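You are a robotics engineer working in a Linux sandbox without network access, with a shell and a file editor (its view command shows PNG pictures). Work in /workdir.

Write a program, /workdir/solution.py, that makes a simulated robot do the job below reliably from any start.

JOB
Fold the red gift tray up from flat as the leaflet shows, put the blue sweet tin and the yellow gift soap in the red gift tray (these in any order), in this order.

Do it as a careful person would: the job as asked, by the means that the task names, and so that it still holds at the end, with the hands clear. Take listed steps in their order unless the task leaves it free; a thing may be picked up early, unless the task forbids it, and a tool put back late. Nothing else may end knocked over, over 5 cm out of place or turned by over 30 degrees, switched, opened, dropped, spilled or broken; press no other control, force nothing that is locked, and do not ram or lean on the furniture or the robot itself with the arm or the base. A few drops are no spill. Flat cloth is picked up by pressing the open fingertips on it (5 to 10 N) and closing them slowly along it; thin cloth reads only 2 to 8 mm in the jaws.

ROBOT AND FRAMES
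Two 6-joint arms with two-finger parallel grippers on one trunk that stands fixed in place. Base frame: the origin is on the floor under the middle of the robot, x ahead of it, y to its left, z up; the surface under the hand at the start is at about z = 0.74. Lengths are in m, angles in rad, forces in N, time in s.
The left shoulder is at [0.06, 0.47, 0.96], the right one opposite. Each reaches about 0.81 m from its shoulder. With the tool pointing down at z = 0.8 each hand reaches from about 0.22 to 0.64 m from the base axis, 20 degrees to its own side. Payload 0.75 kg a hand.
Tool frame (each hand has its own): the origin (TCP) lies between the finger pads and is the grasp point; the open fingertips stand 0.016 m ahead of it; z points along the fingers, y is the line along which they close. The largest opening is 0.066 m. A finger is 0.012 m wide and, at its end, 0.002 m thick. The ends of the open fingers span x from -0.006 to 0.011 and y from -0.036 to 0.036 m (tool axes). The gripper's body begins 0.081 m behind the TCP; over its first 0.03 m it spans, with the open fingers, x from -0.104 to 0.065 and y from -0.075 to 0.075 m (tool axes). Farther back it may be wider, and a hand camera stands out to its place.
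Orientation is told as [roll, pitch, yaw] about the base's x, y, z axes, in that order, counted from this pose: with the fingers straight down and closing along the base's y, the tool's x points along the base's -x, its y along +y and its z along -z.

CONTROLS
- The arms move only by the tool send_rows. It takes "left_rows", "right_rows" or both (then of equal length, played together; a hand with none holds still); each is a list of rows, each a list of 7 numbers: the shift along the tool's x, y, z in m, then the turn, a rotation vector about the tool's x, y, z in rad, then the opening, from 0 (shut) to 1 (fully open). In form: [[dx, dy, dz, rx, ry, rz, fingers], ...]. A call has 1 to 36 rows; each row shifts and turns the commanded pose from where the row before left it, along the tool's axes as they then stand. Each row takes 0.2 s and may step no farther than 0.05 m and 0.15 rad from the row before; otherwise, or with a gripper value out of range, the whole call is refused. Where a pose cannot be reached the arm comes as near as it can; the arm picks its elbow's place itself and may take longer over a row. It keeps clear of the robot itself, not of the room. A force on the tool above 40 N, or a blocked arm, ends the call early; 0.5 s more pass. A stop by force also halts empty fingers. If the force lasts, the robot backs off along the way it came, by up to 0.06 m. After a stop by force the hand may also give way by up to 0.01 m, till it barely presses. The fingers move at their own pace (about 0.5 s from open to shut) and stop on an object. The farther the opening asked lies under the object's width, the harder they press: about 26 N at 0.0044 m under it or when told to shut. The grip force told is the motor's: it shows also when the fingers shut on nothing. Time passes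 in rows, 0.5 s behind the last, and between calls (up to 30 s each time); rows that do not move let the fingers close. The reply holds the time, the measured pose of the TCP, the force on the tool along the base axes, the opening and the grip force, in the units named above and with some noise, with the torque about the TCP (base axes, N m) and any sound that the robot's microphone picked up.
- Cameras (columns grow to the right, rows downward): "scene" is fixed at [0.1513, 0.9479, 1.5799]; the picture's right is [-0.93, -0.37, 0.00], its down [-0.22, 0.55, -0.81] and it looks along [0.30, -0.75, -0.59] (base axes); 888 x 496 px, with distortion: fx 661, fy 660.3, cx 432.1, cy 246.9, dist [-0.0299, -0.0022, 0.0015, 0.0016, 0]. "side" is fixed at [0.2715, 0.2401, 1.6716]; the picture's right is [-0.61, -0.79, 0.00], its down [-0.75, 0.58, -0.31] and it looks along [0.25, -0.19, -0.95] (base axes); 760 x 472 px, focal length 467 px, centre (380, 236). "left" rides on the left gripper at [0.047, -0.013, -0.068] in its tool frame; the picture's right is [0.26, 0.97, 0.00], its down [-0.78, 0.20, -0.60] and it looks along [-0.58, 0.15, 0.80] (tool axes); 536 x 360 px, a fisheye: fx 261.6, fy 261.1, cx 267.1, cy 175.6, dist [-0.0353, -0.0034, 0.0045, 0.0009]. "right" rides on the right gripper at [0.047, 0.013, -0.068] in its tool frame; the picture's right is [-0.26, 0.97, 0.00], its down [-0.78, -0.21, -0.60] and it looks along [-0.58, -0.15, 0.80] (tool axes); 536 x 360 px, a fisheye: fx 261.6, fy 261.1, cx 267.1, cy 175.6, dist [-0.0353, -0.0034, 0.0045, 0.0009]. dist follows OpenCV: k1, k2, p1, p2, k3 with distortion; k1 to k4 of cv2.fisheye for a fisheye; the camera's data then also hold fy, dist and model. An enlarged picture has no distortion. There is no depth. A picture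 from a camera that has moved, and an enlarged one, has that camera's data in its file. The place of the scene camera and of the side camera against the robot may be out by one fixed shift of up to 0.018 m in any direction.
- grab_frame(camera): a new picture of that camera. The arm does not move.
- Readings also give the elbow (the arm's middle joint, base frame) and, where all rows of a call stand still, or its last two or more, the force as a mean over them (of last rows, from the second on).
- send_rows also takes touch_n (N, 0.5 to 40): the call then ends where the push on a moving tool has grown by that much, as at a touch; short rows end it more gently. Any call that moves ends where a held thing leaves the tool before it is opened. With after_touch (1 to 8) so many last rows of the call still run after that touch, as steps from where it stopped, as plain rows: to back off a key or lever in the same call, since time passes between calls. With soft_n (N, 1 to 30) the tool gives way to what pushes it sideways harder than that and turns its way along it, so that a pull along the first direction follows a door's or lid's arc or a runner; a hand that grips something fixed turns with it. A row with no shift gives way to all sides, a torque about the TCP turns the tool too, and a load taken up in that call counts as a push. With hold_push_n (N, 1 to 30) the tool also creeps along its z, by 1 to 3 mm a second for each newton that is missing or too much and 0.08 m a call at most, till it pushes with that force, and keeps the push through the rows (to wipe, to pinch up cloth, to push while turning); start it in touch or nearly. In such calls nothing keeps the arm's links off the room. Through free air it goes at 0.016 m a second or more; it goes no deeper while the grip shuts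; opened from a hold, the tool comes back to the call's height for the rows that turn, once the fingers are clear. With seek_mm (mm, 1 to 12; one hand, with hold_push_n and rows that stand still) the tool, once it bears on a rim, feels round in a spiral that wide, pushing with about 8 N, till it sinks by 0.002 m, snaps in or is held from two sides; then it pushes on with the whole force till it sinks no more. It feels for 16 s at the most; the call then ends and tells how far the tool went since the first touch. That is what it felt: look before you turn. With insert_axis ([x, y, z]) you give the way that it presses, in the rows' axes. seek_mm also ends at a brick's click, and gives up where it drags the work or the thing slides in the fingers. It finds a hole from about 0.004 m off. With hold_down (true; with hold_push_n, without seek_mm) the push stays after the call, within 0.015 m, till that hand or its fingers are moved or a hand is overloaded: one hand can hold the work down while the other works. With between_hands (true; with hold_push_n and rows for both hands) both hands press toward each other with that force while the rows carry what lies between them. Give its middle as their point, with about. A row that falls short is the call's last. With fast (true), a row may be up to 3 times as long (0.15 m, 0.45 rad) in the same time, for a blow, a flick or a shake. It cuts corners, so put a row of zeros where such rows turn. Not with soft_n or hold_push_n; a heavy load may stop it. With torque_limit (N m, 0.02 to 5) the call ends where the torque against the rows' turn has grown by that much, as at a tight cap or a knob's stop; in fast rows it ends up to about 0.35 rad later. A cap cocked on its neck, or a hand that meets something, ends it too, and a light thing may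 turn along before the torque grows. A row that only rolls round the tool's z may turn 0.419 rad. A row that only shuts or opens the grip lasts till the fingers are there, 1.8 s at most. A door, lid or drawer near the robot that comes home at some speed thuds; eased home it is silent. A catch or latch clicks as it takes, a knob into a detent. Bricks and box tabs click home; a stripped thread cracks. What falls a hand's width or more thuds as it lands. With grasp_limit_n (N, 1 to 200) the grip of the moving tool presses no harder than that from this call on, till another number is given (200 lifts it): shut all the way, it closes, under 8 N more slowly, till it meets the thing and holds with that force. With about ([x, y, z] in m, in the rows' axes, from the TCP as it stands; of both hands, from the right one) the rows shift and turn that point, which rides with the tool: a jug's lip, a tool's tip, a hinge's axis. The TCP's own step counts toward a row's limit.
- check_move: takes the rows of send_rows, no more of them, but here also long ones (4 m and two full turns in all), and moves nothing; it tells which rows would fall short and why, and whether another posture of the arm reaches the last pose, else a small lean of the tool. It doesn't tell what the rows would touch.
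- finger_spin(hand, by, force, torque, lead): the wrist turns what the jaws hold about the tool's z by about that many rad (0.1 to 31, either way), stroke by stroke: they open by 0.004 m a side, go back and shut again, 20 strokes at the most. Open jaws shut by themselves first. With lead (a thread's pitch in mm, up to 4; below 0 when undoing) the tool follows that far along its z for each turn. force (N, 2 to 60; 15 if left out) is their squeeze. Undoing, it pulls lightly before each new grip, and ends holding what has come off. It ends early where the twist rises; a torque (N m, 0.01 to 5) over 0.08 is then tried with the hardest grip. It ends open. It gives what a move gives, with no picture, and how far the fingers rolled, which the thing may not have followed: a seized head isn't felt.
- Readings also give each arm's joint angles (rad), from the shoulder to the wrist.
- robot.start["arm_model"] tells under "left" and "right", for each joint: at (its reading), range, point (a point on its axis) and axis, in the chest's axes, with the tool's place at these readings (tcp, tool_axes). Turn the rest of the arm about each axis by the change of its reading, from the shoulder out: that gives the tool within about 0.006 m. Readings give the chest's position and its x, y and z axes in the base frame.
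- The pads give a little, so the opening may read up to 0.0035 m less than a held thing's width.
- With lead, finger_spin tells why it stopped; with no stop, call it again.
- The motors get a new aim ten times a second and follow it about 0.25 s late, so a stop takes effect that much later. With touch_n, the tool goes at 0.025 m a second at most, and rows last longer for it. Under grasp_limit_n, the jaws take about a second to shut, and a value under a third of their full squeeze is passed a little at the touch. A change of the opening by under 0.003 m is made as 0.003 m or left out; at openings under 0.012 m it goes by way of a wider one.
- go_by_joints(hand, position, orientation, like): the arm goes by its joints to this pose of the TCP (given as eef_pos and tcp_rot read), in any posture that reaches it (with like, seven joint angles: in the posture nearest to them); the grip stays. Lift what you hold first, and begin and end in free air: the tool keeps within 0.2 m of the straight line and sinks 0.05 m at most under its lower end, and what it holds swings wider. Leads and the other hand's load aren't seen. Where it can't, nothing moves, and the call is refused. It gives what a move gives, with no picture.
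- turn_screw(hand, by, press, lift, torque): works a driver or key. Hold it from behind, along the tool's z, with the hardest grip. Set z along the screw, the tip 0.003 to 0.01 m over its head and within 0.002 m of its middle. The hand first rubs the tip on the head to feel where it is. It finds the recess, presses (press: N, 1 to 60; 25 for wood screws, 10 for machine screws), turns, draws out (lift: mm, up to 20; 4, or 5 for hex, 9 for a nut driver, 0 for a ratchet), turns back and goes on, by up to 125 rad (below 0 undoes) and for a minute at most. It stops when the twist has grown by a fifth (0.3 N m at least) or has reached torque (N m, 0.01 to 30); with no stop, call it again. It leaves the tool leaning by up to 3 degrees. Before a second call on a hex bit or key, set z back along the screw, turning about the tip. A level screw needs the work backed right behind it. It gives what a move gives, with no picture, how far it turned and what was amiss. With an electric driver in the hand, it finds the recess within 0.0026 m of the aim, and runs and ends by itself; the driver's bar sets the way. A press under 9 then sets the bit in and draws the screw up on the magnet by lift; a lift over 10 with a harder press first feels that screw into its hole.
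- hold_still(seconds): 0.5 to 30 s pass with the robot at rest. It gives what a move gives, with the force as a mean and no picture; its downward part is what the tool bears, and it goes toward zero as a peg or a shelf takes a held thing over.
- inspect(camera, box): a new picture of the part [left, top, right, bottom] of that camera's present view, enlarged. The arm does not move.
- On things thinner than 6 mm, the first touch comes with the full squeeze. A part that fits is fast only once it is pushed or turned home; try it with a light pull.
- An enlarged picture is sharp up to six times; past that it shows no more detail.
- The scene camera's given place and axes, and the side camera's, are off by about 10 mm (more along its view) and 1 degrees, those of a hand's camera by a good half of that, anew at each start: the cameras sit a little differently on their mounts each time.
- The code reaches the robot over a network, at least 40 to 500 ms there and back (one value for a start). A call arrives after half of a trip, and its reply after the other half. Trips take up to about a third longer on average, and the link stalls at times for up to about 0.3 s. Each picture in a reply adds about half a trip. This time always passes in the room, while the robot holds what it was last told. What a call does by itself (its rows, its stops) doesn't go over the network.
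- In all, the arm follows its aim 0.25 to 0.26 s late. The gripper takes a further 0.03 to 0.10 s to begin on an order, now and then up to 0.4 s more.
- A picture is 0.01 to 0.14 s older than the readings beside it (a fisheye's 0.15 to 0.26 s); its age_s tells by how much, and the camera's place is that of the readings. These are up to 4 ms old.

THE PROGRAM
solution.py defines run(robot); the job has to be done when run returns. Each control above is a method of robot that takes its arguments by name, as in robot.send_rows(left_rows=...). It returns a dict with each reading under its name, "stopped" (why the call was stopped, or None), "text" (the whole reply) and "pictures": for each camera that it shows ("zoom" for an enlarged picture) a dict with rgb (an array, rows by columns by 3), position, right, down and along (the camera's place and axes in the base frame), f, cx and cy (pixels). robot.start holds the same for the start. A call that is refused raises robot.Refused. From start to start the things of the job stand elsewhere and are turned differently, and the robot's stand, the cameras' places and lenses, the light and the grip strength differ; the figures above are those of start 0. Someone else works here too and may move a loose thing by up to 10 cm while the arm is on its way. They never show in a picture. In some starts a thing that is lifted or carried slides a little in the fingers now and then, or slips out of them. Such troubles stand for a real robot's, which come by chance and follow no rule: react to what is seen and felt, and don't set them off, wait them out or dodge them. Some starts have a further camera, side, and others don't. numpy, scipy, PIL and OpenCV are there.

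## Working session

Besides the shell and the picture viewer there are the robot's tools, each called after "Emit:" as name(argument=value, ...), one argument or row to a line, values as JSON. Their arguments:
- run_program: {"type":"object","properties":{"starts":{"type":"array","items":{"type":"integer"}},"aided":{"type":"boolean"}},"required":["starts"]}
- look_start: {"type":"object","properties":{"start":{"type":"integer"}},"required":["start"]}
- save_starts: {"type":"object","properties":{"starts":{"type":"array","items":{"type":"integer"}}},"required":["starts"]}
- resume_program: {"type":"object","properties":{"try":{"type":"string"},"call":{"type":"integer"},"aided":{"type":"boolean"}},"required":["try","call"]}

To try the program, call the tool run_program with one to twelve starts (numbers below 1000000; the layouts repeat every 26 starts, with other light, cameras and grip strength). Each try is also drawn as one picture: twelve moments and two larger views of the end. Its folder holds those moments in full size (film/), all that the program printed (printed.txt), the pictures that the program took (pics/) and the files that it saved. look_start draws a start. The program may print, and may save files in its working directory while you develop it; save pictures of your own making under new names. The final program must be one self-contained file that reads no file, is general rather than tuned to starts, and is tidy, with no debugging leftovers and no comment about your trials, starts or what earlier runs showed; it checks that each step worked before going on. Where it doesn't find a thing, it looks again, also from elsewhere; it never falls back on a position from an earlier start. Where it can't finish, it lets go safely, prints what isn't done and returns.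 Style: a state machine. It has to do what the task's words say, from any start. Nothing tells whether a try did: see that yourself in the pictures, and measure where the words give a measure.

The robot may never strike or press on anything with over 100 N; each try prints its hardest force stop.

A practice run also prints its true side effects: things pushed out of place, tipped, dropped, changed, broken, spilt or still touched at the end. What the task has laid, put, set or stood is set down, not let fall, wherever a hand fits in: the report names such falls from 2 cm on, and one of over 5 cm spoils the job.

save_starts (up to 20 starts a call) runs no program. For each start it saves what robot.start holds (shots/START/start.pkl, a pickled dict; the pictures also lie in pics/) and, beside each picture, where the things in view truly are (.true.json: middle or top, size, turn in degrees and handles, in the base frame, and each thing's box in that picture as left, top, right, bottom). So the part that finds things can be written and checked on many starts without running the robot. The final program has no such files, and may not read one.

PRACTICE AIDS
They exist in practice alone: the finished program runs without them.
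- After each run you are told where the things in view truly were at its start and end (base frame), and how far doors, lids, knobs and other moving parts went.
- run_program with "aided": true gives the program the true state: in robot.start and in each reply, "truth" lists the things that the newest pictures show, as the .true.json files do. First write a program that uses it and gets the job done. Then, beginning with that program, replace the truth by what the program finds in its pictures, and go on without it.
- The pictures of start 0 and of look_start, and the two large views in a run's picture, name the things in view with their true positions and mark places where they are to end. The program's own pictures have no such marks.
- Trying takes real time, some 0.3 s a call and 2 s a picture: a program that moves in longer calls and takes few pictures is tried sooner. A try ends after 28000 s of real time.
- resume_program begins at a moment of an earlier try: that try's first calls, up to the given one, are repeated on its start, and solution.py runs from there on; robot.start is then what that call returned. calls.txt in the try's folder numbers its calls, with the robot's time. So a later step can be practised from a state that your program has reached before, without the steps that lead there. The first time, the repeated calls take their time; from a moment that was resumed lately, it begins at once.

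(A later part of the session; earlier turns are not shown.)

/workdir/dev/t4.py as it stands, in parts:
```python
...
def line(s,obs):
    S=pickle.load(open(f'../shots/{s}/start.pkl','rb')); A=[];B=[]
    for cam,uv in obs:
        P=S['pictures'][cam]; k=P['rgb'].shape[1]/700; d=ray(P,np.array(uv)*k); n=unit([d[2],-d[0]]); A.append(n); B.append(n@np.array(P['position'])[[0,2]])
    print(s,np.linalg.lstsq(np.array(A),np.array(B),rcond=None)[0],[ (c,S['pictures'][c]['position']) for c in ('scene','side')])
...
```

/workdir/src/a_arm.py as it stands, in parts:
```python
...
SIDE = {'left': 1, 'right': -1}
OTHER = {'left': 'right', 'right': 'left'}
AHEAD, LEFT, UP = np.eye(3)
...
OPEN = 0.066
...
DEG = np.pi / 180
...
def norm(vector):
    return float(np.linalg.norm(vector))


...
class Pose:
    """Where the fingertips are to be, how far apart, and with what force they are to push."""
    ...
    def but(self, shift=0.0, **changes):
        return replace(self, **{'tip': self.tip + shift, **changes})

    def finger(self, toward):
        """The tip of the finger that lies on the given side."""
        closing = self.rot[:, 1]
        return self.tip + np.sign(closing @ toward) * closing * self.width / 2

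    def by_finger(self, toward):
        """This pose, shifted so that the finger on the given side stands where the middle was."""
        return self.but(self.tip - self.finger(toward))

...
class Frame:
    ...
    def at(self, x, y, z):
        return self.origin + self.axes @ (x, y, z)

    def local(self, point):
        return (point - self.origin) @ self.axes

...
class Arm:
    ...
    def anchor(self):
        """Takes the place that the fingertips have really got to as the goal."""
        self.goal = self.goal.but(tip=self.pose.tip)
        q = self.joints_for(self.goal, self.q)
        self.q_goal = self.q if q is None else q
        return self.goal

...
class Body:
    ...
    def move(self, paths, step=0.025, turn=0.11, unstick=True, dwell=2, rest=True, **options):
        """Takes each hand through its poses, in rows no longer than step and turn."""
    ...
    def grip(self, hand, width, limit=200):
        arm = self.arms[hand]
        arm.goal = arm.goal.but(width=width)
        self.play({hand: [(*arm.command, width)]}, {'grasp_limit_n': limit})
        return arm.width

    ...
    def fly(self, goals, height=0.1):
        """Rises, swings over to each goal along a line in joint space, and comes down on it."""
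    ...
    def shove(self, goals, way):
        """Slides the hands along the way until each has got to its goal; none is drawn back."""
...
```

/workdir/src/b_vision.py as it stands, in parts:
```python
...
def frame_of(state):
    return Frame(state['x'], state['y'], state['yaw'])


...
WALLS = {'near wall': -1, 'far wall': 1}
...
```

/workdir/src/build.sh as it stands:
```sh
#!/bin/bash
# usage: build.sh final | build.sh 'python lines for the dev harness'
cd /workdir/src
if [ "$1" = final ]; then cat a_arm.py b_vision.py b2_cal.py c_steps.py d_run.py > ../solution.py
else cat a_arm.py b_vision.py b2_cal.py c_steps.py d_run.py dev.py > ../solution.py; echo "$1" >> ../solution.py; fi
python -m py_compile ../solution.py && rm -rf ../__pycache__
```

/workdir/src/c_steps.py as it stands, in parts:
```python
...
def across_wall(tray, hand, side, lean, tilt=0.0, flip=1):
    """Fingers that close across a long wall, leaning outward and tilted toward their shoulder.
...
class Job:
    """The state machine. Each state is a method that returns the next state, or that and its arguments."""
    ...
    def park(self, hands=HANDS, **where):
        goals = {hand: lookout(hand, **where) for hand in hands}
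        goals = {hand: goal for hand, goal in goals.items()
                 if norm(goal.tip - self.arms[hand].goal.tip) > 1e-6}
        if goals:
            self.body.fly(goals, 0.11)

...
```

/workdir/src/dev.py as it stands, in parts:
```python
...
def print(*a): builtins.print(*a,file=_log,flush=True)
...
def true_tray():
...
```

Emit:
run_program(
  starts=[0,1,5,8],
  aided=true,
)

```text
start 0: the program ran to its end; ended at 690 s after 329 calls; force stops 5, the hardest at 50 N; side effects: none; picture: runs/054_start0/film.png
truly, at the start (base frame, m): red gift tray middle [0.483, 0.043, 0.741], turned 62.0 degrees; blue sweet tin middle [0.573, 0.367, 0.76], turned 164.0 degrees; red gift tray inside top [0.48, 0.045, 0.742], turned 62.0 degrees; yellow gift soap middle [0.567, -0.242, 0.756], turned -6.0 degrees; red gift tray left inner wall middle [0.393, -0.123, 0.741], turned to 0.0 degrees (shut 90.0, open 0.0); red gift tray left back ear middle [0.335, -0.031, 0.741], turned to 0.0 degrees (shut 90.0, open 0.0); red gift tray left wall top middle [0.407, -0.098, 0.741], turned to 0.0 degrees (shut 90.0, open 0.0); red gift tray left outer wall middle [0.42, -0.073, 0.741], turned to 0.0 degrees (shut 90.0, open 0.0); red gift tray left front ear middle [0.503, -0.122, 0.741], turned to 0.0 degrees (shut 90.0, open 0.0); red gift tray back wall middle [0.398, 0.089, 0.741], turned to 0.0 degrees (shut 90.0, open 0.0); red gift tray right back ear middle [0.463, 0.207, 0.741], turned to 0.0 degrees (shut 90.0, open 0.0); red gift tray front wall middle [0.569, -0.004, 0.741], turned to 0.0 degrees (shut 90.0, open 0.0); red gift tray right outer wall middle [0.546, 0.159, 0.741], turned to 0.0 degrees (shut 90.0, open 0.0);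 red gift tray right wall top middle [0.559, 0.184, 0.741], turned to 0.0 degrees (shut 90.0, open 0.0); red gift tray right inner wall middle [0.573, 0.208, 0.741], turned to 0.0 degrees (shut 90.0, open 0.0)
truly, at the end (base frame, m): red gift tray middle [0.426, 0.0, 0.741], turned 91.0 degrees; blue sweet tin middle [0.573, 0.367, 0.76], turned 164.0 degrees; red gift tray inside top [0.422, 0.0, 0.742], turned 91.0 degrees; yellow gift soap middle [0.517, -0.331, 0.756], turned 0.0 degrees; red gift tray right back ear middle [0.331, 0.133, 0.752], turned to 0.5 degrees (shut 90.0, open 0.0); red gift tray left back ear middle [0.336, -0.137, 0.752], turned to 0.2 degrees (shut 90.0, open 0.0); red gift tray right inner wall middle [0.422, 0.188, 0.741], turned to 0.1 degrees (shut 90.0, open 0.0); red gift tray left inner wall middle [0.43, -0.188, 0.741], turned to 0.1 degrees (shut 90.0, open 0.0); red gift tray right wall top middle [0.423, 0.16, 0.741], turned to -0.1 degrees (shut 90.0, open 0.0); red gift tray left wall top middle [0.43, -0.16, 0.741], turned to -0.1 degrees (shut 90.0, open 0.0); red gift tray right outer wall middle [0.423, 0.132, 0.741], turned to -0.0 degrees (shut 90.0, open 0.0); red gift tray left outer wall middle [0.429, -0.132, 0.741], turned to -0.0 degrees (shut 90.0, open 0.0); red gift tray right front ear middle [0.501, 0.137, 0.765], turned to 0.4 degrees (shut 90.0, open 0.0); red gift tray left front ear middle [0.507, -0.134, 0.765], turned to -0.2 degrees (shut 90.0, open 0.0); red gift tray back wall middle [0.332, -0.002, 0.753], turned to 26.6 degrees (shut 90.0, open 0.0); red gift tray front wall middle [0.504, 0.001, 0.766], turned to 74.7 degrees (shut 90.0, open 0.0)
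truly, parts that move: red gift tray left inner wall turns from 90 (shut) to 0 (open) degrees: 0 at the start, 0 to 0.2 on the way, 0.1 at the end; red gift tray left back ear turns from 90 (shut) to 0 (open) degrees: 0 at the start, -0.4 to 0.2 on the way, 0.2 at the end; red gift tray left wall top turns from 90 (shut) to 0 (open) degrees: 0 at the start, -0.2 to 0 on the way, -0.1 at the end; red gift tray left outer wall turns from 90 (shut) to 0 (open) degrees: 0 at the start, 0 to 0.3 on the way, -0 at the end; red gift tray left front ear turns from 90 (shut) to 0 (open) degrees: 0 at the start, -0.2 to 0 on the way, -0.2 at the end; red gift tray back wall turns from 90 (shut) to 0 (open) degrees: 0 at the start, -0.1 to 56.8 on the way, 26.6 at the end; red gift tray right back ear turns from 90 (shut) to 0 (open) degrees: 0 at the start, 0 to 0.6 on the way, 0.5 at the end; red gift tray front wall turns from 90 (shut) to 0 (open) degrees: 0 at the start, 0 to 127.7 on the way, 74.7 at the end

start 1: the program ran to its end; ended at 430 s after 217 calls; force stops 7, the hardest at 44 N; side effects: none; picture: runs/054_start1/film.png
truly, at the start (base frame, m): red gift tray middle [0.446, 0.099, 0.741], turned 52.0 degrees; blue sweet tin middle [0.534, 0.347, 0.76], turned -130.0 degrees; red gift tray inside top [0.443, 0.101, 0.742], turned 52.0 degrees; yellow gift soap middle [0.546, -0.254, 0.756], turned -120.0 degrees; red gift tray right back ear middle [0.456, 0.264, 0.741], turned to 0.0 degrees (shut 90.0, open 0.0); red gift tray right inner wall middle [0.563, 0.246, 0.741], turned to 0.0 degrees (shut 90.0, open 0.0); red gift tray right wall top middle [0.546, 0.224, 0.741], turned to 0.0 degrees (shut 90.0, open 0.0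); red gift tray left inner wall middle [0.329, -0.048, 0.741], turned to 0.0 degrees (shut 90.0, open 0.0); red gift tray right outer wall middle [0.528, 0.202, 0.741], turned to 0.0 degrees (shut 90.0, open 0.0); red gift tray left wall top middle [0.346, -0.027, 0.741], turned to 0.0 degrees (shut 90.0, open 0.0); red gift tray left outer wall middle [0.364, -0.004, 0.741], turned to 0.0 degrees (shut 90.0, open 0.0); red gift tray left front ear middle [0.437, -0.066, 0.741], turned to 0.0 degrees (shut 90.0, open 0.0); red gift tray left back ear middle [0.287, 0.053, 0.741], turned to 0.0 degrees (shut 90.0, open 0.0); red gift tray back wall middle [0.37, 0.159, 0.741], turned to 0.0 degrees (shut 90.0, open 0.0); red gift tray right front ear middle [0.605, 0.145, 0.741], turned to 0.0 degrees (shut 90.0, open 0.0); red gift tray front wall middle [0.522, 0.038, 0.741], turned to 0.0 degrees (shut 90.0, open 0.0)
truly, at the end (base frame, m): red gift tray middle [0.425, -0.002, 0.741], turned 90.0 degrees; blue sweet tin middle [0.534, 0.347, 0.76], turned -130.0 degrees; red gift tray inside top [0.421, -0.002, 0.742], turned 90.0 degrees; yellow gift soap middle [0.519, -0.333, 0.756], turned 180.0 degrees; red gift tray right back ear middle [0.33, 0.134, 0.741], turned to 0.4 degrees (shut 90.0, open 0.0); red gift tray left back ear middle [0.328, -0.136, 0.741], turned to 0.1 degrees (shut 90.0, open 0.0); red gift tray right inner wall middle [0.426, 0.187, 0.742], turned to 0.1 degrees (shut 90.0, open 0.0); red gift tray left inner wall middle [0.424, -0.19, 0.741], turned to 0.1 degrees (shut 90.0, open 0.0); red gift tray right wall top middle [0.426, 0.159, 0.741], turned to -0.1 degrees (shut 90.0, open 0.0); red gift tray left wall top middle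 [0.424, -0.162, 0.741], turned to -0.2 degrees (shut 90.0, open 0.0); red gift tray right outer wall middle [0.425, 0.13, 0.741], turned to 0.4 degrees (shut 90.0, open 0.0); red gift tray left outer wall middle [0.424, -0.134, 0.741], turned to 0.0 degrees (shut 90.0, open 0.0); red gift tray right front ear middle [0.502, 0.133, 0.765], turned to 0.0 degrees (shut 90.0, open 0.0); red gift tray left front ear middle [0.501, -0.137, 0.765], turned to 0.0 degrees (shut 90.0, open 0.0); red gift tray back wall middle [0.328, -0.001, 0.741], turned to 0.0 degrees (shut 90.0, open 0.0); red gift tray front wall middle [0.502, -0.002, 0.766], turned to 75.6 degrees (shut 90.0, open 0.0)
truly, parts that move: red gift tray right back ear turns from 90 (shut) to 0 (open) degrees: 0 at the start, 0 to 0.4 on the way, 0.4 at the end; red gift tray right inner wall turns from 90 (shut) to 0 (open) degrees: 0 at the start, 0 to 0.5 on the way, 0.1 at the end; red gift tray right wall top turns from 90 (shut) to 0 (open) degrees: 0 at the start, -0.4 to 0 on the way, -0.1 at the end; red gift tray left inner wall turns from 90 (shut) to 0 (open) degrees: 0 at the start, 0 to 0.2 on the way, 0.1 at the end; red gift tray right outer wall turns from 90 (shut) to 0 (open) degrees: 0 at the start, 0 to 0.4 on the way, 0.4 at the end; red gift tray left wall top turns from 90 (shut) to 0 (open) degrees: 0 at the start, -0.2 to 0 on the way, -0.2 at the end; red gift tray left outer wall turns from 90 (shut) to 0 (open) degrees: 0 at the start, 0 to 0.2 on the way, 0 at the end; red gift tray left front ear turns from 90 (shut) to 0 (open) degrees: 0 at the start, 0 to 0 on the way, 0 at the end

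start 5: the program ran to its end; ended at 408 s after 185 calls; force stops 2, the hardest at 50 N; side effects: none; picture: runs/054_start5/film.png
truly, at the start (base frame, m): red gift tray middle [0.389, 0.203, 0.741], turned 93.0 degrees; blue sweet tin middle [0.663, 0.253, 0.76], turned 23.0 degrees; red gift tray inside top [0.385, 0.203, 0.742], turned 93.0 degrees; yellow gift soap middle [0.488, -0.236, 0.756], turned 95.0 degrees; red gift tray left inner wall middle [0.399, 0.015, 0.741], turned to 0.0 degrees (shut 90.0, open 0.0); red gift tray left wall top middle [0.398, 0.043, 0.741], turned to 0.0 degrees (shut 90.0, open 0.0); red gift tray left back ear middle [0.301, 0.063, 0.741], turned to 0.0 degrees (shut 90.0, open 0.0); red gift tray left outer wall middle [0.396, 0.071, 0.741], turned to 0.0 degrees (shut 90.0, open 0.0); red gift tray back wall middle [0.292, 0.197, 0.741], turned to -0.0 degrees (shut 90.0, open 0.0); red gift tray right outer wall middle [0.382, 0.335, 0.741], turned to 0.0 degrees (shut 90.0, open 0.0); red gift tray right back ear middle [0.286, 0.332, 0.741], turned to 0.0 degrees (shut 90.0, open 0.0); red gift tray left front ear middle [0.492, 0.073, 0.741], turned to 0.0 degrees (shut 90.0, open 0.0); red gift tray right wall top middle [0.38, 0.363, 0.741], turned to 0.0 degrees (shut 90.0, open 0.0); red gift tray front wall middle [0.486, 0.208, 0.741], turned to 0.0 degrees (shut 90.0, open 0.0); red gift tray right inner wall middle [0.379, 0.391, 0.741], turned to 0.0 degrees (shut 90.0, open 0.0); red gift tray right front ear middle [0.477, 0.343, 0.741], turned to 0.0 degrees (shut 90.0, open 0.0)
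truly, at the end (base frame, m): red gift tray middle [0.358, 0.002, 0.741], turned 88.0 degrees; blue sweet tin middle [0.663, 0.253, 0.76], turned 23.0 degrees; red gift tray inside top [0.354, 0.002, 0.742], turned 88.0 degrees; yellow gift soap middle [0.509, -0.331, 0.756], turned 0.0 degrees; red gift tray left inner wall middle [0.352, -0.186, 0.741], turned to 0.1 degrees (shut 90.0, open 0.0); red gift tray right inner wall middle [0.364, 0.19, 0.741], turned to 0.0 degrees (shut 90.0, open 0.0); red gift tray left wall top middle [0.353, -0.158, 0.741], turned to -0.1 degrees (shut 90.0, open 0.0); red gift tray right wall top middle [0.363, 0.162, 0.741], turned to -0.0 degrees (shut 90.0, open 0.0); red gift tray right back ear middle [0.267, 0.14, 0.741], turned to 0.0 degrees (shut 90.0, open 0.0); red gift tray left back ear middle [0.259, -0.13, 0.741], turned to 0.0 degrees (shut 90.0, open 0.0); red gift tray left outer wall middle [0.354, -0.13, 0.741], turned to 0.0 degrees (shut 90.0, open 0.0); red gift tray right outer wall middle [0.362, 0.134, 0.741], turned to 0.0 degrees (shut 90.0, open 0.0); red gift tray left front ear middle [0.446, -0.136, 0.753], turned to 0.0 degrees (shut 90.0, open 0.0); red gift tray right front ear middle [0.455, 0.134, 0.753], turned to 0.0 degrees (shut 90.0, open 0.0); red gift tray back wall middle [0.261, 0.005, 0.741], turned to -0.0 degrees (shut 90.0, open 0.0); red gift tray front wall middle [0.452, -0.001, 0.754], turned to 29.8 degrees (shut 90.0, open 0.0)
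truly, parts that move: red gift tray left inner wall turns from 90 (shut) to 0 (open) degrees: 0 at the start, 0 to 0.2 on the way, 0.1 at the end; red gift tray left wall top turns from 90 (shut) to 0 (open) degrees: 0 at the start, -0.2 to 0 on the way, -0.1 at the end; red gift tray left back ear turns from 90 (shut) to 0 (open) degrees: 0 at the start, 0 to 0 on the way, 0 at the end; red gift tray left outer wall turns from 90 (shut) to 0 (open) degrees: 0 at the start, 0 to 0 on the way, 0 at the end; red gift tray back wall turns from 90 (shut) to 0 (open) degrees: -0 at the start, -0 to -0 on the way, -0 at the end; red gift tray right outer wall turns from 90 (shut) to 0 (open) degrees: 0 at the start, 0 to 0 on the way, 0 at the end; red gift tray right back ear turns from 90 (shut) to 0 (open) degrees: 0 at the start, 0 to 0 on the way, 0 at the end; red gift tray left front ear turns from 90 (shut) to 0 (open) degrees: 0 at the start, 0 to 0 on the way, 0 at the end

start 8: the program ran to its end; ended at 711 s after 322 calls; force stops 6, the hardest at 60 N; side effects: none; picture: runs/054_start8/film.png
truly, at the start (base frame, m): red gift tray middle [0.419, 0.028, 0.741], turned 112.0 degrees; blue sweet tin middle [0.679, 0.221, 0.76], turned 138.0 degrees; red gift tray inside top [0.416, 0.026, 0.742], turned 112.0 degrees; yellow gift soap middle [0.561, -0.246, 0.756], turned -50.0 degrees; watch pillow middle [0.43, 0.695, 0.758], turned -90.0 degrees; ring pad middle [0.43, 0.605, 0.758], turned -90.0 degrees; lantern panel middle [0.609, -0.74, 0.796], turned -90.0 degrees; lantern panel middle [0.646, -0.74, 0.796], turned -90.0 degrees; teal box lid middle [0.575, 0.65, 0.763], turned -90.0 degrees; battery candle middle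 [0.62, -0.61, 0.768], turned -90.0 degrees; lantern panel middle [0.683, -0.74, 0.796], turned -90.0 degrees; panel rack middle [0.665, -0.74, 0.752], turned -90.0 degrees
truly, at the end (base frame, m): red gift tray middle [0.437, -0.001, 0.741], turned 87.0 degrees; blue sweet tin middle [0.679, 0.221, 0.76], turned 138.0 degrees; red gift tray inside top [0.433, -0.001, 0.742], turned 87.0 degrees; yellow gift soap middle [0.505, -0.343, 0.756], turned 0.0 degrees; red gift tray right back ear middle [0.348, 0.139, 0.742], turned to 0.2 degrees (shut 90.0, open 0.0); red gift tray left back ear middle [0.335, -0.131, 0.742], turned to 0.1 degrees (shut 90.0, open 0.0); red gift tray left inner wall middle [0.428, -0.189, 0.741], turned to 0.2 degrees (shut 90.0, open 0.0); red gift tray right inner wall middle [0.446, 0.187, 0.741], turned to 0.1 degrees (shut 90.0, open 0.0); red gift tray left wall top middle [0.429, -0.161, 0.741], turned to -0.2 degrees (shut 90.0, open 0.0); red gift tray right wall top middle [0.445, 0.159, 0.741], turned to -0.1 degrees (shut 90.0, open 0.0); red gift tray left outer wall middle [0.431, -0.133, 0.741], turned to 0.0 degrees (shut 90.0, open 0.0); red gift tray right outer wall middle [0.443, 0.131, 0.741], turned to 0.1 degrees (shut 90.0, open 0.0); red gift tray left front ear middle [0.508, -0.139, 0.765], turned to 0.0 degrees (shut 90.0, open 0.0); red gift tray right front ear middle [0.521, 0.13, 0.765], turned to 0.0 degrees (shut 90.0, open 0.0); red gift tray back wall middle [0.34, 0.004, 0.742], turned to 1.3 degrees (shut 90.0, open 0.0); red gift tray front wall middle [0.514, -0.004, 0.766], turned to 75.3 degrees (shut 90.0, open 0.0)
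truly, parts that move: red gift tray right inner wall turns from 90 (shut) to 0 (open) degrees: 0 at the start, -0.3 to 0.2 on the way, 0.1 at the end; red gift tray right wall top turns from 90 (shut) to 0 (open) degrees: 0 at the start, -0.4 to 0 on the way, -0.1 at the end; red gift tray right outer wall turns from 90 (shut) to 0 (open) degrees: 0 at the start, -0.1 to 0.4 on the way, 0.1 at the end; red gift tray right front ear turns from 90 (shut) to 0 (open) degrees: 0 at the start, 0 to 0 on the way, 0 at the end; red gift tray left back ear turns from 90 (shut) to 0 (open) degrees: 0 at the start, 0 to 0.1 on the way, 0.1 at the end; red gift tray right back ear turns from 90 (shut) to 0 (open) degrees: 0 at the start, 0 to 0.2 on the way, 0.2 at the end; red gift tray left inner wall turns from 90 (shut) to 0 (open) degrees: 0 at the start, 0 to 0.3 on the way, 0.2 at the end; red gift tray left wall top turns from 90 (shut) to 0 (open) degrees: 0 at the start, -0.3 to 0 on the way, -0.2 at the end
```

```bash
cd /workdir; cat > lg <<'E'
#!/bin/bash
# lg RUN [from to]: state lines, or the trace between two call numbers
f=/workdir/runs/$1/log.txt; [ -f $f ] || f=$(ls -d /workdir/runs/$1*|tail -1)/log.txt
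if [ -z "$2" ]; then grep -v '^  \.' $f | grep -v '^   gift' | sed 's/ g[0-9]* / /; s/left hand/L/; s/right hand/R/' | cut -c1-${W:-140}
else awk -v a=$2 -v b=$3 '/^  \./{n=substr($1,2)+0; on=(n>=a&&n<=b)} on' $f | sed 's/^  \.//; s/  */ /g; s/-0\([, ]\)/0\1/g' | cut -c1-${W:-170}; fi
E
chmod +x lg; for s in 0 5; do ./lg 054_start$s; done
```

```text
[0 0s] STATE calibrate
CAL 19 misfit 1.11 l [ 0.1  0.1 -0.3 -0.3 -0.5 -2.3] [-1.  1. -2.  8. -8. -4.] r [-1.1 -0.2 -0.1  3.   0.4  1.5] [ 0. -1. -2. -6.  2.  2.]
[48 103s] SEEN (486,42,-29)  0.99  TRUE (483,43,-28) 
[48 103s] STATE set_aside yellow gift soap
[66 131s] SEEN (486,42,-29)  0.99  TRUE (483,43,-28) 
[66 131s] STATE drag_blank far wall
[74 155s] SEEN (394,13,-6)  0.99  TRUE (392,14,-6) 
[74 155s] STATE drag_blank far wall
[82 176s] SEEN (379,4,-1)  0.98  TRUE (377,4,-1) 
[82 176s] STATE raise_wall far wall
   EXTRA 102 ['stopped in row 36 (R): the force on the tool passed its limit at 45 N (the readings are from after the stop); the commanded p
raise_wall far wall: stopped in row 36 (R): the force on the tool passed its limit at 45 N (the readings are from after the stop); the comma
[117 247s] SEEN (362,2,-3)  0.99  TRUE (360,2,-3) 
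[117 247s] STATE raise_wall far wall
raise_wall far wall: the wall's edge slipped from the fingers
   EXTRA 140 ['stopped in row 1 (R): the force on the tool passed its limit at 42 N (the readings are from after the stop); the commanded po
letting go with the R: stopped in row 1 (right hand): the force on the tool passed its limit at 42 N (the readings are from after the stop);
[154 321s] SEEN (333,0,-5) F11 0.99  TRUE (332,1,-5) F11
[154 321s] STATE drag_blank far wall
[164 345s] SEEN (373,2,-0) F11 0.99  TRUE (371,2,0) F11
[164 345s] STATE raise_wall far wall
   EXTRA 183 ['LOST']
[197 426s] SEEN (428,2,0) F77 0.99  TRUE (426,2,1) F75
[197 426s] STATE raise_wall near wall
   EXTRA 217 ['stopped in row 1 (L): the force on the tool passed its limit at 47 N (the readings are from after the stop); the commanded po
raise_wall near wall: stopped in row 1 (L): the force on the tool passed its limit at 47 N (the readings are from after the stop); the comma
[232 492s] SEEN (446,4,3) F77 1.00  TRUE (443,4,4) F75
[232 492s] STATE drag_blank near wall
[240 512s] SEEN (431,-0,1) F76 0.99  TRUE (429,1,1) F75
[240 512s] STATE raise_wall near wall
   EXTRA 260 ['stopped in row 1 (L): the force on the tool passed its limit at 50 N (the readings are from after the stop); the commanded po
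raise_wall near wall: stopped in row 1 (L): the force on the tool passed its limit at 50 N (the readings are from after the stop); the comma
[275 575s] SEEN (449,0,3) F76 0.99  TRUE (446,1,3) F75
[275 575s] STATE drag_blank near wall
[283 595s] SEEN (430,-1,1) F76 1.00  TRUE (427,0,1) F75
[283 595s] STATE raise_wall near wall
   EXTRA 306 ['stopped in row 3 (R): the force on the tool passed its limit at 40 N (the readings are from after the stop); the commanded po
raise_wall near wall: stopped in row 3 (R): the force on the tool passed its limit at 40 N (the readings are from after the stop); the comma
[321 670s] SEEN (448,-1,2) N25 F76 0.99  TRUE (446,0,2) N27 F75
[321 670s] STATE drag_blank near wall
[329 690s] SEEN (429,-1,1) N25 F76 0.98  TRUE (426,0,1) N27 F75
[329 690s] STATE raise_wall near wall
stopped
[329 690s] END (426,0,1) N27 F75
[0 0s] STATE calibrate
CAL 18 misfit 0.92 l [ 2.1  0.6 -0.8 -5.2 -2.7  2.4] [-0. -1. -2. -4.  1.  0.] r [-0.6 -0.6 -0.1  0.9 -0.1 -2.9] [ 1.  1. -5. -3.  2. -5.]
[48 107s] SEEN (399,201,2)  1.00  TRUE (389,203,3) 
[48 107s] STATE set_aside yellow gift soap
[66 139s] SEEN (399,201,2)  1.00  TRUE (389,203,3) 
[66 139s] STATE drag_blank far wall
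[74 165s] SEEN (381,19,-1)  0.99  TRUE (374,20,0) 
[74 165s] STATE raise_wall far wall
   EXTRA 95 ['stopped in row 36 (R): the force on the tool passed its limit at 45 N (the readings are from after the stop); the commanded po
raise_wall far wall: stopped in row 36 (R): the force on the tool passed its limit at 45 N (the readings are from after the stop); the comma
[110 244s] SEEN (366,17,-2)  0.99  TRUE (358,18,-1) 
[110 244s] STATE raise_wall far wall
   EXTRA 131 ['stopped in row 32 (R): the force on the tool passed its limit at 50 N (the readings are from after the stop); the commanded p
raise_wall far wall: stopped in row 32 (R): the force on the tool passed its limit at 50 N (the readings are from after the stop); the comma
[146 321s] SEEN (350,16,0) F17 0.98  TRUE (343,17,1) F17
[146 321s] STATE drag_blank far wall
[154 342s] SEEN (376,-1,-0) F17 1.00  TRUE (368,0,1) F17
[154 342s] STATE raise_wall far wall
raise_wall far wall: the wall's edge slipped from the fingers
[185 407s] SEEN (366,1,-3) F29 0.99  TRUE (358,2,-2) F30
[185 407s] STATE raise_wall far wall
stopped
[185 407s] END (358,2,-2) F30
```

```bash
cd /workdir; ./lg 054_start0 83 102; echo; ./lg 054_start0 133 139;  echo; ./lg 054_start0 165 194; echo; ./lg 054_start0 208 217; echo; ./lg 054_start5 126 131;  ./lg 054_start5 166 171
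```

```text
83 pinch_up:1154 fly (377,4,-1) |l 101,84,29 e0,-2,3 F-6,4,1 w66.0 |r 99,-85,24 e-1,2,-2 F8,7,-1 w65.8
84 pinch_up:1155 (377,4,-1) |l 102,85,5 e0,-1,-1 F-8,5,13 w65.0 |r 99,-88,6 e-2,-1,0 F5,4,12 w64.5
85 pinch_up:1158 shove (377,4,-1) |l 93,87,5 e4,1,0 F16,-8,4 w66.0 |r 92,-88,5 e3,-2,0 F17,8,2 w66.0
86 pinch_up:1158 shove (374,5,-2) |l 94,87,5 e5,1,0 F17,-7,5 w66.0 |r 93,-86,5 e1,0,0 F15,8,3 w66.0
87 pinch_up:1158 shove (374,5,-2) |l 92,87,5 e5,1,0 F17,-7,4 w66.0
88 pinch_up:1161 (373,5,-2) |l 92,88,5 e-1,0,0 F10,-2,25 w66.0 |r 93,-86,5 e0,-1,-1 F7,-1,19 w66.0
89 pinch_up:1165 (368,5,-4) |l 94,91,4 e0,0,0 F16,-6,21 w66.0 |r 92,-77,4 e-9,5,0 F8,9,18 w65.4
90 pinch_up:1165 (365,5,-5) |l 95,93,4 e0,0,0 F16,-5,21 w66.0 |r 93,-74,4 e-12,6,0 F9,9,19 w65.4 GAP14
91 pinch_up:1165 (365,5,-5) |l 95,93,3 e-1,1,0 F16,-5,21 w66.0 |r 92,-74,4 e-13,6,0 F9,10,19 w65.5 GAP14
92 pinch_up:1165 (364,5,-5) |l 96,94,2 e0,1,0 F16,-4,22 w66.0 |r 93,-74,3 e-13,6,0 F9,8,18 w65.5 GAP14
93 pinch_up:1165 (364,5,-5) |l 96,94,2 e-1,1,0 F18,-5,23 w64.6 |r 93,-75,2 e-13,5,0 F8,8,19 w65.5
94 pinch_up:1165 (364,5,-5) |r 93,-75,2 e-13,5,0 F10,9,21 w65.3
95 pinch_up:1171 (364,5,-5) |l 94,95,3 e-3,2,0 F-9,11,28 w66.0
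96 pinch_up:1173 grip (364,5,-5) |l 98,95,3 e1,2,0 F1,6,27 w58.3
97 pinch_up:1174 sweep (364,5,-5) |l 97,96,3 e0,3,0 F20,-5,22 w54.9
98 pinch_up:1175 sweep (364,5,-5) |l 94,95,4 e-2,2,0 F19,-4,21 w50.4
99 pinch_up:1176 grip (363,4,-5) |r 93,-75,2 e-14,4,1 F7,6,22 w64.5
101 pinch_up:1178 grip (361,3,-4) |l 99,97,5 e-2,3,0 F16,-3,23 w64.0
 EXTRA 102 ['stopped in row 36 (right hand): the force on the tool passed its limit at 45 N (the readings are from after the stop); the commanded pose is now the m']
102 pinch_up:1180 sweep (362,3,-3) |r 81,-75,20 e0,0,0 F0,-1,2 w51.4
raise_wall far wall: stopped in row 36 (right hand): the force on the tool passed its limit at 45 N (the readings are from after the stop); the commanded pose is now the 

133 pinch_up:1174 sweep (346,3,-6) |l 97,95,3 e-2,3,0 F19,-8,18 w55.4
134 pinch_up:1175 sweep (345,3,-5) F6 |l 98,93,5 e-3,3,0 F17,-6,19 w55.2
135 pinch_up:1176 grip (345,2,-5) F6 |r 92,-79,2 e-12,5,1 F6,3,21 w64.3
137 pinch_up:1178 grip (344,2,-5) F6 |l 99,95,5 e-3,3,0 F8,1,19 w64.3
139 pinch_up:1180 sweep (345,2,-4) F12 |r 78,-80,20 e-13,5,-6 F-4,-7,32 w48.3
raise_wall far wall: the wall's edge slipped from the fingers
 EXTRA 140 ['stopped in row 1 (right hand): the force on the tool passed its limit at 42 N (the readings are from after the stop); the commanded pose is now the me']

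165 pinch_up:1154 fly (371,2,0) F11 |l 100,84,26 e-1,-1,0 F-6,4,0 w65.7 |r 99,-87,23 e-1,0,-3 F4,4,1 w65.5
166 pinch_up:1155 (371,2,0) F11 |l 100,85,5 e-1,1,-1 F-2,2,11 w64.3 |r 99,-89,5 e-1,-2,-1 F1,1,12 w64.5
167 pinch_up:1158 shove (371,2,0) F11 |l 91,87,5 e2,2,0 F16,-7,3 w66.0 |r 92,-90,5 e5,-3,0 F17,8,4 w66.0
168 pinch_up:1158 shove (371,2,0) F11 |l 90,87,5 e3,2,0 F15,-7,4 w66.0 |r 90,-90,5 e4,-2,0 F17,8,3 w66.0
169 pinch_up:1158 shove (369,1,1) F11 |l 91,86,5 e2,2,0 F15,-8,2 w66.0 |r 89,-90,5 e4,-3,0 F18,7,4 w66.0
170 pinch_up:1161 (366,2,1) F11 |l 92,86,5 e-2,1,0 F-1,4,21 w66.0 |r 90,-92,5 e-2,-1,0 F3,-3,21 w66.0
171 pinch_up:1165 (366,2,1) F11 |l 92,86,4 e-2,1,0 F14,-7,19 w66.0 |r 90,-92,5 e-2,-1,0 F16,8,19 w66.0
172 pinch_up:1165 (366,2,1) F11 |l 91,86,4 e-2,1,0 F14,-6,20 w66.0 |r 90,-92,4 e-2,-1,0 F17,7,18 w66.0
173 pinch_up:1165 (366,2,1) F11 |l 91,87,3 e-2,1,0 F13,-7,18 w66.0 |r 90,-92,3 e-2,-1,0 F18,8,18 w66.0
174 pinch_up:1165 (366,2,1) F11 |l 91,86,2 e-2,1,0 F15,-8,18 w66.0 |r 89,-93,2 e-2,-1,0 F18,8,17 w66.0
175 pinch_up:1165 (366,2,1) F12 |l 91,87,2 e-3,2,0 F15,-7,20 w65.5 |r 89,-93,2 e-2,-1,0 F19,8,18 w65.8
176 pinch_up:1176 grip (365,2,0) F12 |r 91,-91,2 e-3,-1,0 F13,4,18 w65.1
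178 pinch_up:1178 grip (365,2,0) F12 |l 90,89,2 e-3,2,0 F13,-6,19 w65.5
179 pinch_up:1180 sweep (364,2,0) F60 |r 82,-91,20 e-6,-1,-3 F3,-6,28 w56.3
180 pinch_up:1183 (363,2,0) F61 |l 89,90,8 e-2,2,-5 F8,-8,-6 w65.7
181 raise_wall:1114 (363,2,0) F61 |l 87,70,22 e0,1,-3 F11,-8,-1 w44.9
182 raise_wall:1117 grip (363,2,0) F61 |l 86,69,22 e0,1,-2 F7,-5,2 w1.8
 EXTRA 183 ['LOST']
184 raise_wall:1119 let_go (364,2,0) F65 |r 82,-91,22 e1,0,2 F1,0,1 w52.9
185 raise_wall:1119 let_go (364,2,0) F65 |r 85,-90,25 e3,0,5 F0,0,1 w65.5
186 raise_wall:1119 let_go (364,2,0) F65 |r 82,-94,98 e1,-3,-2 F0,-2,-6 w65.8
187 raise_wall:1122 park (364,2,0) F65 |r -63,-252,190 e1,0,0 F5,5,0 w65.8
188 raise_wall:1124 (422,2,1) F128 |l 57,68,22 e-2,1,0 F-2,3,5 w0.9
190 raise_wall:1128 (426,2,1) F86 |l 75,68,26 e2,2,0 F11,-8,6 w0.9
191 raise_wall:1129 let_go (426,2,1) F86 |l 75,68,26 e2,1,0 F4,-2,0 w0.9
192 raise_wall:1129 let_go (426,2,1) F75 |l 75,68,26 e2,2,-1 F7,-6,0 w34.9
193 raise_wall:1129 let_go (426,2,1) F75 |l 73,70,94 e0,4,-6 F1,0,-5 w34.9
194 look:966 park (426,2,1) F75 |l -121,251,189 e1,1,-1 F2,-3,-2 w63.8
[197 426s] SEEN (428,2,0) F77 g519 0.99 TRUE (426,2,1) F75
[197 426s] STATE raise_wall near wall

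208 pinch_up:1165 (435,2,2) F75 |l -91,90,3 e0,1,0 F-13,3,28 w64.6 |r -87,-92,2 e8,-7,1 F-7,-7,28 w65.5
209 pinch_up:1165 (435,2,2) F75 |l -91,90,3 e0,1,0 F-12,3,27 w64.6 |r -87,-92,2 e8,-7,1 F-6,-7,27 w65.5
210 pinch_up:1165 (436,2,2) F75 |l -90,90,2 e2,2,0 F-14,6,26 w64.5 |r -88,-92,1 e8,-7,1 F-10,-9,25 w65.4
211 pinch_up:1171 (436,2,2) F75 |l -89,91,3 e3,3,0 F0,-8,15 w66.0
212 pinch_up:1173 grip (436,2,2) F75 |l -91,91,3 e1,2,0 F-2,-9,14 w62.8
213 pinch_up:1174 sweep (437,2,2) F75 |l -90,92,3 e3,3,0 F-14,6,24 w61.3
214 pinch_up:1175 sweep (437,2,2) N6 F75 |l -90,92,5 e3,3,0 F-14,9,27 w61.3
215 pinch_up:1176 grip (437,2,2) N6 F75 |r -88,-92,1 e10,-7,1 F-8,-8,30 w65.0
 EXTRA 217 ['stopped in row 1 (left hand): the force on the tool passed its limit at 47 N (the readings are from after the stop); the commanded pose is now the mea']
raise_wall near wall: stopped in row 1 (left hand): the force on the tool passed its limit at 47 N (the readings are from after the stop); the commanded pose is now the m

126 pinch_up:1174 sweep (346,18,0) |l 101,84,2 e-2,3,-1 F15,-7,18 w58.7
127 pinch_up:1175 sweep (345,18,0) |l 98,83,3 e-6,3,-2 F11,-4,20 w50.4
128 pinch_up:1176 grip (345,18,0) |r 98,-94,2 e-5,-2,0 F7,-1,19 w65.9
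130 pinch_up:1178 grip (343,17,1) |l 102,83,4 e-5,3,-1 F8,-2,17 w64.8
 EXTRA 131 ['stopped in row 32 (right hand): the force on the tool passed its limit at 50 N (the readings are from after the stop); the commanded pose is now the m']
131 pinch_up:1180 sweep (343,17,1) F17 |r 91,-94,21 e0,0,0 F0,-1,0 w60.8
raise_wall far wall: stopped in row 32 (right hand): the force on the tool passed its limit at 50 N (the readings are from after the stop); the commanded pose is now the 
166 pinch_up:1165 (364,0,1) F18 |l 95,89,2 e-2,2,0 F16,-7,18 w65.5 |r 93,-95,2 e-1,-1,0 F18,8,17 w65.9
167 pinch_up:1176 grip (363,0,1) F18 |r 94,-95,2 e-1,-1,0 F13,3,17 w64.4
169 pinch_up:1178 grip (363,0,1) F18 |l 96,89,2 e-3,2,0 F13,-5,19 w65.5
170 pinch_up:1180 sweep (360,1,-1) F59 |r 91,-94,17 e-4,-2,-4 F4,-2,21 w51.5
raise_wall far wall: the wall's edge slipped from the fingers
171 let_go_safely:948 <lambda> (360,1,-1) F58 |r 92,-93,18 e0,1,1 F1,0,1 w51.8
```

```bash
cd /workdir; for s in 0 1 5 8; do echo "== $s"; grep -E 'pinch_up:(1175|1180)|STATE raise_wall|stopped in row.*EXTRA|EXTRA.*stopped' runs/054_start$s/log.txt | sed 's/^  \.//; s/  */ /g; s/pinch_up:1175 sweep/A/; s/pinch_up:1180 sweep/B/; s/the force on the tool passed its limit at//; s/(the readings.*//; s/STATE raise_wall//' | cut -c1-90; done
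```

```text
== 0
[82 176s]  far wall
98 A (364,5,-5) |l 94,95,4 e-2,2,-0 F19,-4,21 w50.4
 EXTRA 102 ['stopped in row 36 (right hand):  45 N 
102 B (362,3,-3) |r 81,-75,20 e0,0,0 F-0,-1,2 w51.4
[117 247s]  far wall
134 A (345,3,-5) F6 |l 98,93,5 e-3,3,0 F17,-6,19 w55.2
139 B (345,2,-4) F12 |r 78,-80,20 e-13,5,-6 F-4,-7,32 w48.3
 EXTRA 140 ['stopped in row 1 (right hand):  42 N 
[164 345s]  far wall
179 B (364,2,0) F60 |r 82,-91,20 e-6,-1,-3 F3,-6,28 w56.3
[197 426s]  near wall
214 A (437,2,2) N6 F75 |l -90,92,5 e3,3,0 F-14,9,27 w61.3
 EXTRA 217 ['stopped in row 1 (left hand):  47 N 
[240 512s]  near wall
257 A (439,0,2) N7 F75 |l -90,91,5 e3,3,0 F-17,10,29 w59.5
 EXTRA 260 ['stopped in row 1 (left hand):  50 N 
[283 595s]  near wall
301 A (440,-1,2) N7 F75 |l -88,91,5 e3,3,0 F-16,10,29 w63.1
305 B (441,-1,2) N56 F75 |r -78,-88,21 e11,-5,-1 F-19,-13,32 w58.9
 EXTRA 306 ['stopped in row 3 (right hand):  40 N 
[329 690s]  near wall
== 1
[76 156s]  far wall
92 A (363,10,-3) F6 |l 97,88,5 e-3,-2,-0 F20,-12,20 w52.5
 EXTRA 96 ['stopped in row 36 (right hand):  44 N 
96 B (360,10,-2) F56 |r 82,-89,22 e0,0,0 F-2,-3,4 w57.6
[123 253s]  far wall
139 B (372,-1,0) F70 |r 77,-88,15 e-7,-2,-3 F8,6,15 w50.8
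[156 333s]  near wall
 EXTRA 161 ['stopped in row 3 (right hand):  40 N 
 EXTRA 171 ['stopped in row 5 (left hand):  40 N 
[176 364s]  near wall
 EXTRA 182 ['stopped in row 3 (right hand):  40 N 
 EXTRA 192 ['stopped in row 5 (left hand):  40 N 
[197 398s]  near wall
 EXTRA 202 ['stopped in row 3 (left hand):  40 N 
 EXTRA 212 ['stopped in row 5 (right hand):  40 N 
[217 430s]  near wall
== 5
[74 165s]  far wall
91 A (360,20,-3) |l 103,97,4 e-1,4,0 F17,-5,20 w52.6
 EXTRA 95 ['stopped in row 36 (right hand):  45 N 
95 B (359,18,0) |r 84,-82,19 e0,0,0 F-2,-0,4 w51.8
[110 244s]  far wall
127 A (345,18,0) |l 98,83,3 e-6,3,-2 F11,-4,20 w50.4
 EXTRA 131 ['stopped in row 32 (right hand):  50 N 
131 B (343,17,1) F17 |r 91,-94,21 e0,0,0 F-0,-1,0 w60.8
[154 342s]  far wall
170 B (360,1,-1) F59 |r 91,-94,17 e-4,-2,-4 F4,-2,21 w51.5
[185 407s]  far wall
== 8
[78 179s]  far wall
96 A (367,-3,8) |l 109,91,4 e-3,3,-0 F10,-6,27 w51.2
 EXTRA 100 ['stopped in row 33 (right hand):  49 N 
100 B (366,-4,8) F9 |r 91,-96,19 e0,0,0 F1,-0,2 w53.5
[125 280s]  far wall
141 A (345,-2,6) F16 |l 104,90,4 e-2,4,-1 F14,-7,17 w57.1
 EXTRA 147 ['stopped in row 4 (left hand):  60 N 
147 B (337,0,4) F32 |r 94,-84,21 e0,0,0 F-2,-0,4 w51.5
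[172 387s]  far wall
187 B (357,-4,3) F73 |r 82,-90,13 e-7,-2,-2 F8,2,20 w51.5
[204 471s]  near wall
221 A (430,-3,-5) F76 |l -85,91,4 e10,6,-0 F-11,7,24 w52.1
 EXTRA 224 ['stopped in row 1 (left hand):  50 N 
[247 558s]  near wall
264 A (432,-2,-3) N6 F76 |l -84,89,5 e4,4,1 F-18,13,30 w52.1
 EXTRA 267 ['stopped in row 1 (left hand):  51 N 
 EXTRA 277 ['stopped in row 6 (right hand):  40 N 
[290 646s]  near wall
307 A (430,0,-3) N6 F75 |l -85,87,4 e3,3,-0 F-15,9,28 w51.8
 EXTRA 310 ['stopped in row 1 (left hand):  50 N 
```

```bash
cd /workdir/src; cat > /workdir/dev/x1.py <<'E'
def exp(self,wall):
    body,arms=self.body,self.arms; side=WALLS[wall]; S=true_tray(); off={k:self.tray[k]-S[k] for k in('x','y','yaw')}
    def T():
        S=true_tray(); return frame_of({k:S[k]+off[k] for k in off})
    for hand,tilt,L,G,st in TRIALS:
        tray=T(); out=side*tray.across; arm=arms[hand]; load=-L*UP
        def pose(point,lean,force=0.0,finger=out): return Pose(point,across_wall(tray,hand,side,lean,tilt,-1),OPEN,force).by_finger(finger)
        edge=tray.at(side*0.123,SIDE[hand]*0.02,0.002); o=pose(edge+0.008*out,0.1)
        if norm(arm.goal.tip-o.tip)>0.08: self.park([OTHER[hand]]); body.fly({hand:o.but(UP*0.02)},0.06)
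        else: body.move({hand:o.but(UP*0.02)})
        body.move({hand:o.but(force=-7*UP)},step=0.005); edge[2]=arm.pose.finger(out)[2]
        body.shove({hand:pose(edge-0.002*out,0.1,-6*UP-2*out)},-out)
        foot=arm.anchor().finger(out); line=[]
        def show(t):
            t_=T(); line.append(f"{t}:{true_tray()[wall]/DEG:.1f}/{arm.width*1000:.1f}/{side*t_.local(arm.pose.finger(out))[0]*1000-123:.1f},{(arm.pose.finger(out)[2]-edge[2])*1000:.1f}")
        show('s'); body.move({hand:[pose(foot,0.1,load),pose(foot,0.02,load)]},turn=0.02); show('l'); pivot=arm.goal.finger(-out)
        body.grip(hand,0.054,G); show('g')
        for lean in np.arange(0.02-st,-0.3,-st):
            body.move({hand:pose(pivot,lean,load,-out).but(width=0.054)},turn=0.004,dwell=0,rest=False); show(f'{lean*100:.0f}')
            if true_tray()[wall]>12*DEG or arm.width<0.055: break
        print('X',hand,tilt,L,G,f'moved{side*tray.local(T().origin)[0]*1000:.0f}',' '.join(line),'F',DEV['last'][hand+'_contact_force'])
        body.move({hand:arm.anchor().but(UP*0.02,force=0.0,width=OPEN)},step=0.005,grasp_limit_n=200)
    raise _Stop
Job.raise_wall=exp
TRIALS=[('left',.28,12,3,.02),('left',.28,12,6,.02),('left',0,12,3,.02),('left',0,12,6,.02),('left',0,16,12,.02),('right',.28,12,3,.02),('right',0,12,3,.02),('right',.1,12,5,.02)]
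E
./build.sh "RESUME=('054_start0',82)
$(cat ../dev/x1.py)"
```

```text
(no output)
```

Emit:
resume_program(
  try="054_start0",
  call=82,
  aided=true,
)

```text
start 0: the program ran to its end; ended at 1360 s after 632 calls; force stops 2, the hardest at 40 N; side effects: none; picture: runs/055_start0/film.png
truly, at the start (base frame, m): red gift tray middle [0.483, 0.043, 0.741], turned 62.0 degrees; blue sweet tin middle [0.573, 0.367, 0.76], turned 164.0 degrees; red gift tray inside top [0.48, 0.045, 0.742], turned 62.0 degrees; yellow gift soap middle [0.567, -0.242, 0.756], turned -6.0 degrees; red gift tray left inner wall middle [0.393, -0.123, 0.741], turned to 0.0 degrees (shut 90.0, open 0.0); red gift tray left back ear middle [0.335, -0.031, 0.741], turned to 0.0 degrees (shut 90.0, open 0.0); red gift tray left wall top middle [0.407, -0.098, 0.741], turned to 0.0 degrees (shut 90.0, open 0.0); red gift tray left outer wall middle [0.42, -0.073, 0.741], turned to 0.0 degrees (shut 90.0, open 0.0); red gift tray left front ear middle [0.503, -0.122, 0.741], turned to 0.0 degrees (shut 90.0, open 0.0); red gift tray back wall middle [0.398, 0.089, 0.741], turned to 0.0 degrees (shut 90.0, open 0.0); red gift tray right back ear middle [0.463, 0.207, 0.741], turned to 0.0 degrees (shut 90.0, open 0.0); red gift tray front wall middle [0.569, -0.004, 0.741], turned to 0.0 degrees (shut 90.0, open 0.0); red gift tray right outer wall middle [0.546, 0.159, 0.741], turned to 0.0 degrees (shut 90.0, open 0.0); red gift tray right wall top middle [0.559, 0.184, 0.741], turned to 0.0 degrees (shut 90.0, open 0.0); red gift tray right inner wall middle [0.573, 0.208, 0.741], turned to 0.0 degrees (shut 90.0, open 0.0)
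truly, at the end (base frame, m): red gift tray middle [0.378, 0.005, 0.741], turned 90.0 degrees; blue sweet tin middle [0.573, 0.367, 0.76], turned 164.0 degrees; red gift tray inside top [0.374, 0.005, 0.742], turned 90.0 degrees; yellow gift soap middle [0.517, -0.331, 0.756], turned 0.0 degrees; red gift tray left inner wall middle [0.376, -0.183, 0.741], turned to 0.1 degrees (shut 90.0, open 0.0); red gift tray right inner wall middle [0.379, 0.193, 0.741], turned to 0.1 degrees (shut 90.0, open 0.0); red gift tray right back ear middle [0.283, 0.141, 0.741], turned to 0.0 degrees (shut 90.0, open 0.0); red gift tray right wall top middle [0.379, 0.165, 0.741], turned to -0.1 degrees (shut 90.0, open 0.0); red gift tray left wall top middle [0.376, -0.155, 0.741], turned to -0.1 degrees (shut 90.0, open 0.0); red gift tray left back ear middle [0.281, -0.129, 0.741], turned to 0.0 degrees (shut 90.0, open 0.0); red gift tray right outer wall middle [0.379, 0.137, 0.741], turned to 0.0 degrees (shut 90.0, open 0.0); red gift tray left outer wall middle [0.377, -0.127, 0.741], turned to 0.0 degrees (shut 90.0, open 0.0); red gift tray left front ear middle [0.472, -0.131, 0.741], turned to 0.0 degrees (shut 90.0, open 0.0); red gift tray right front ear middle [0.474, 0.139, 0.741], turned to 0.0 degrees (shut 90.0, open 0.0); red gift tray back wall middle [0.281, 0.006, 0.741], turned to -0.0 degrees (shut 90.0, open 0.0); red gift tray front wall middle [0.475, 0.004, 0.741], turned to 0.0 degrees (shut 90.0, open 0.0)
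truly, parts that move: red gift tray left inner wall turns from 90 (shut) to 0 (open) degrees: 0 at the start, 0 to 0.4 on the way, 0.1 at the end; red gift tray left back ear turns from 90 (shut) to 0 (open) degrees: 0 at the start, 0 to 0 on the way, 0 at the end; red gift tray left wall top turns from 90 (shut) to 0 (open) degrees: 0 at the start, -0.3 to 0 on the way, -0.1 at the end; red gift tray left outer wall turns from 90 (shut) to 0 (open) degrees: 0 at the start, 0 to 0 on the way, 0 at the end; red gift tray left front ear turns from 90 (shut) to 0 (open) degrees: 0 at the start, 0 to 0 on the way, 0 at the end; red gift tray back wall turns from 90 (shut) to 0 (open) degrees: 0 at the start, 0 to 0 on the way, -0 at the end; red gift tray right back ear turns from 90 (shut) to 0 (open) degrees: 0 at the start, 0 to 0 on the way, 0 at the end; red gift tray front wall turns from 90 (shut) to 0 (open) degrees: 0 at the start, 0 to 13 on the way, 0 at the end
```

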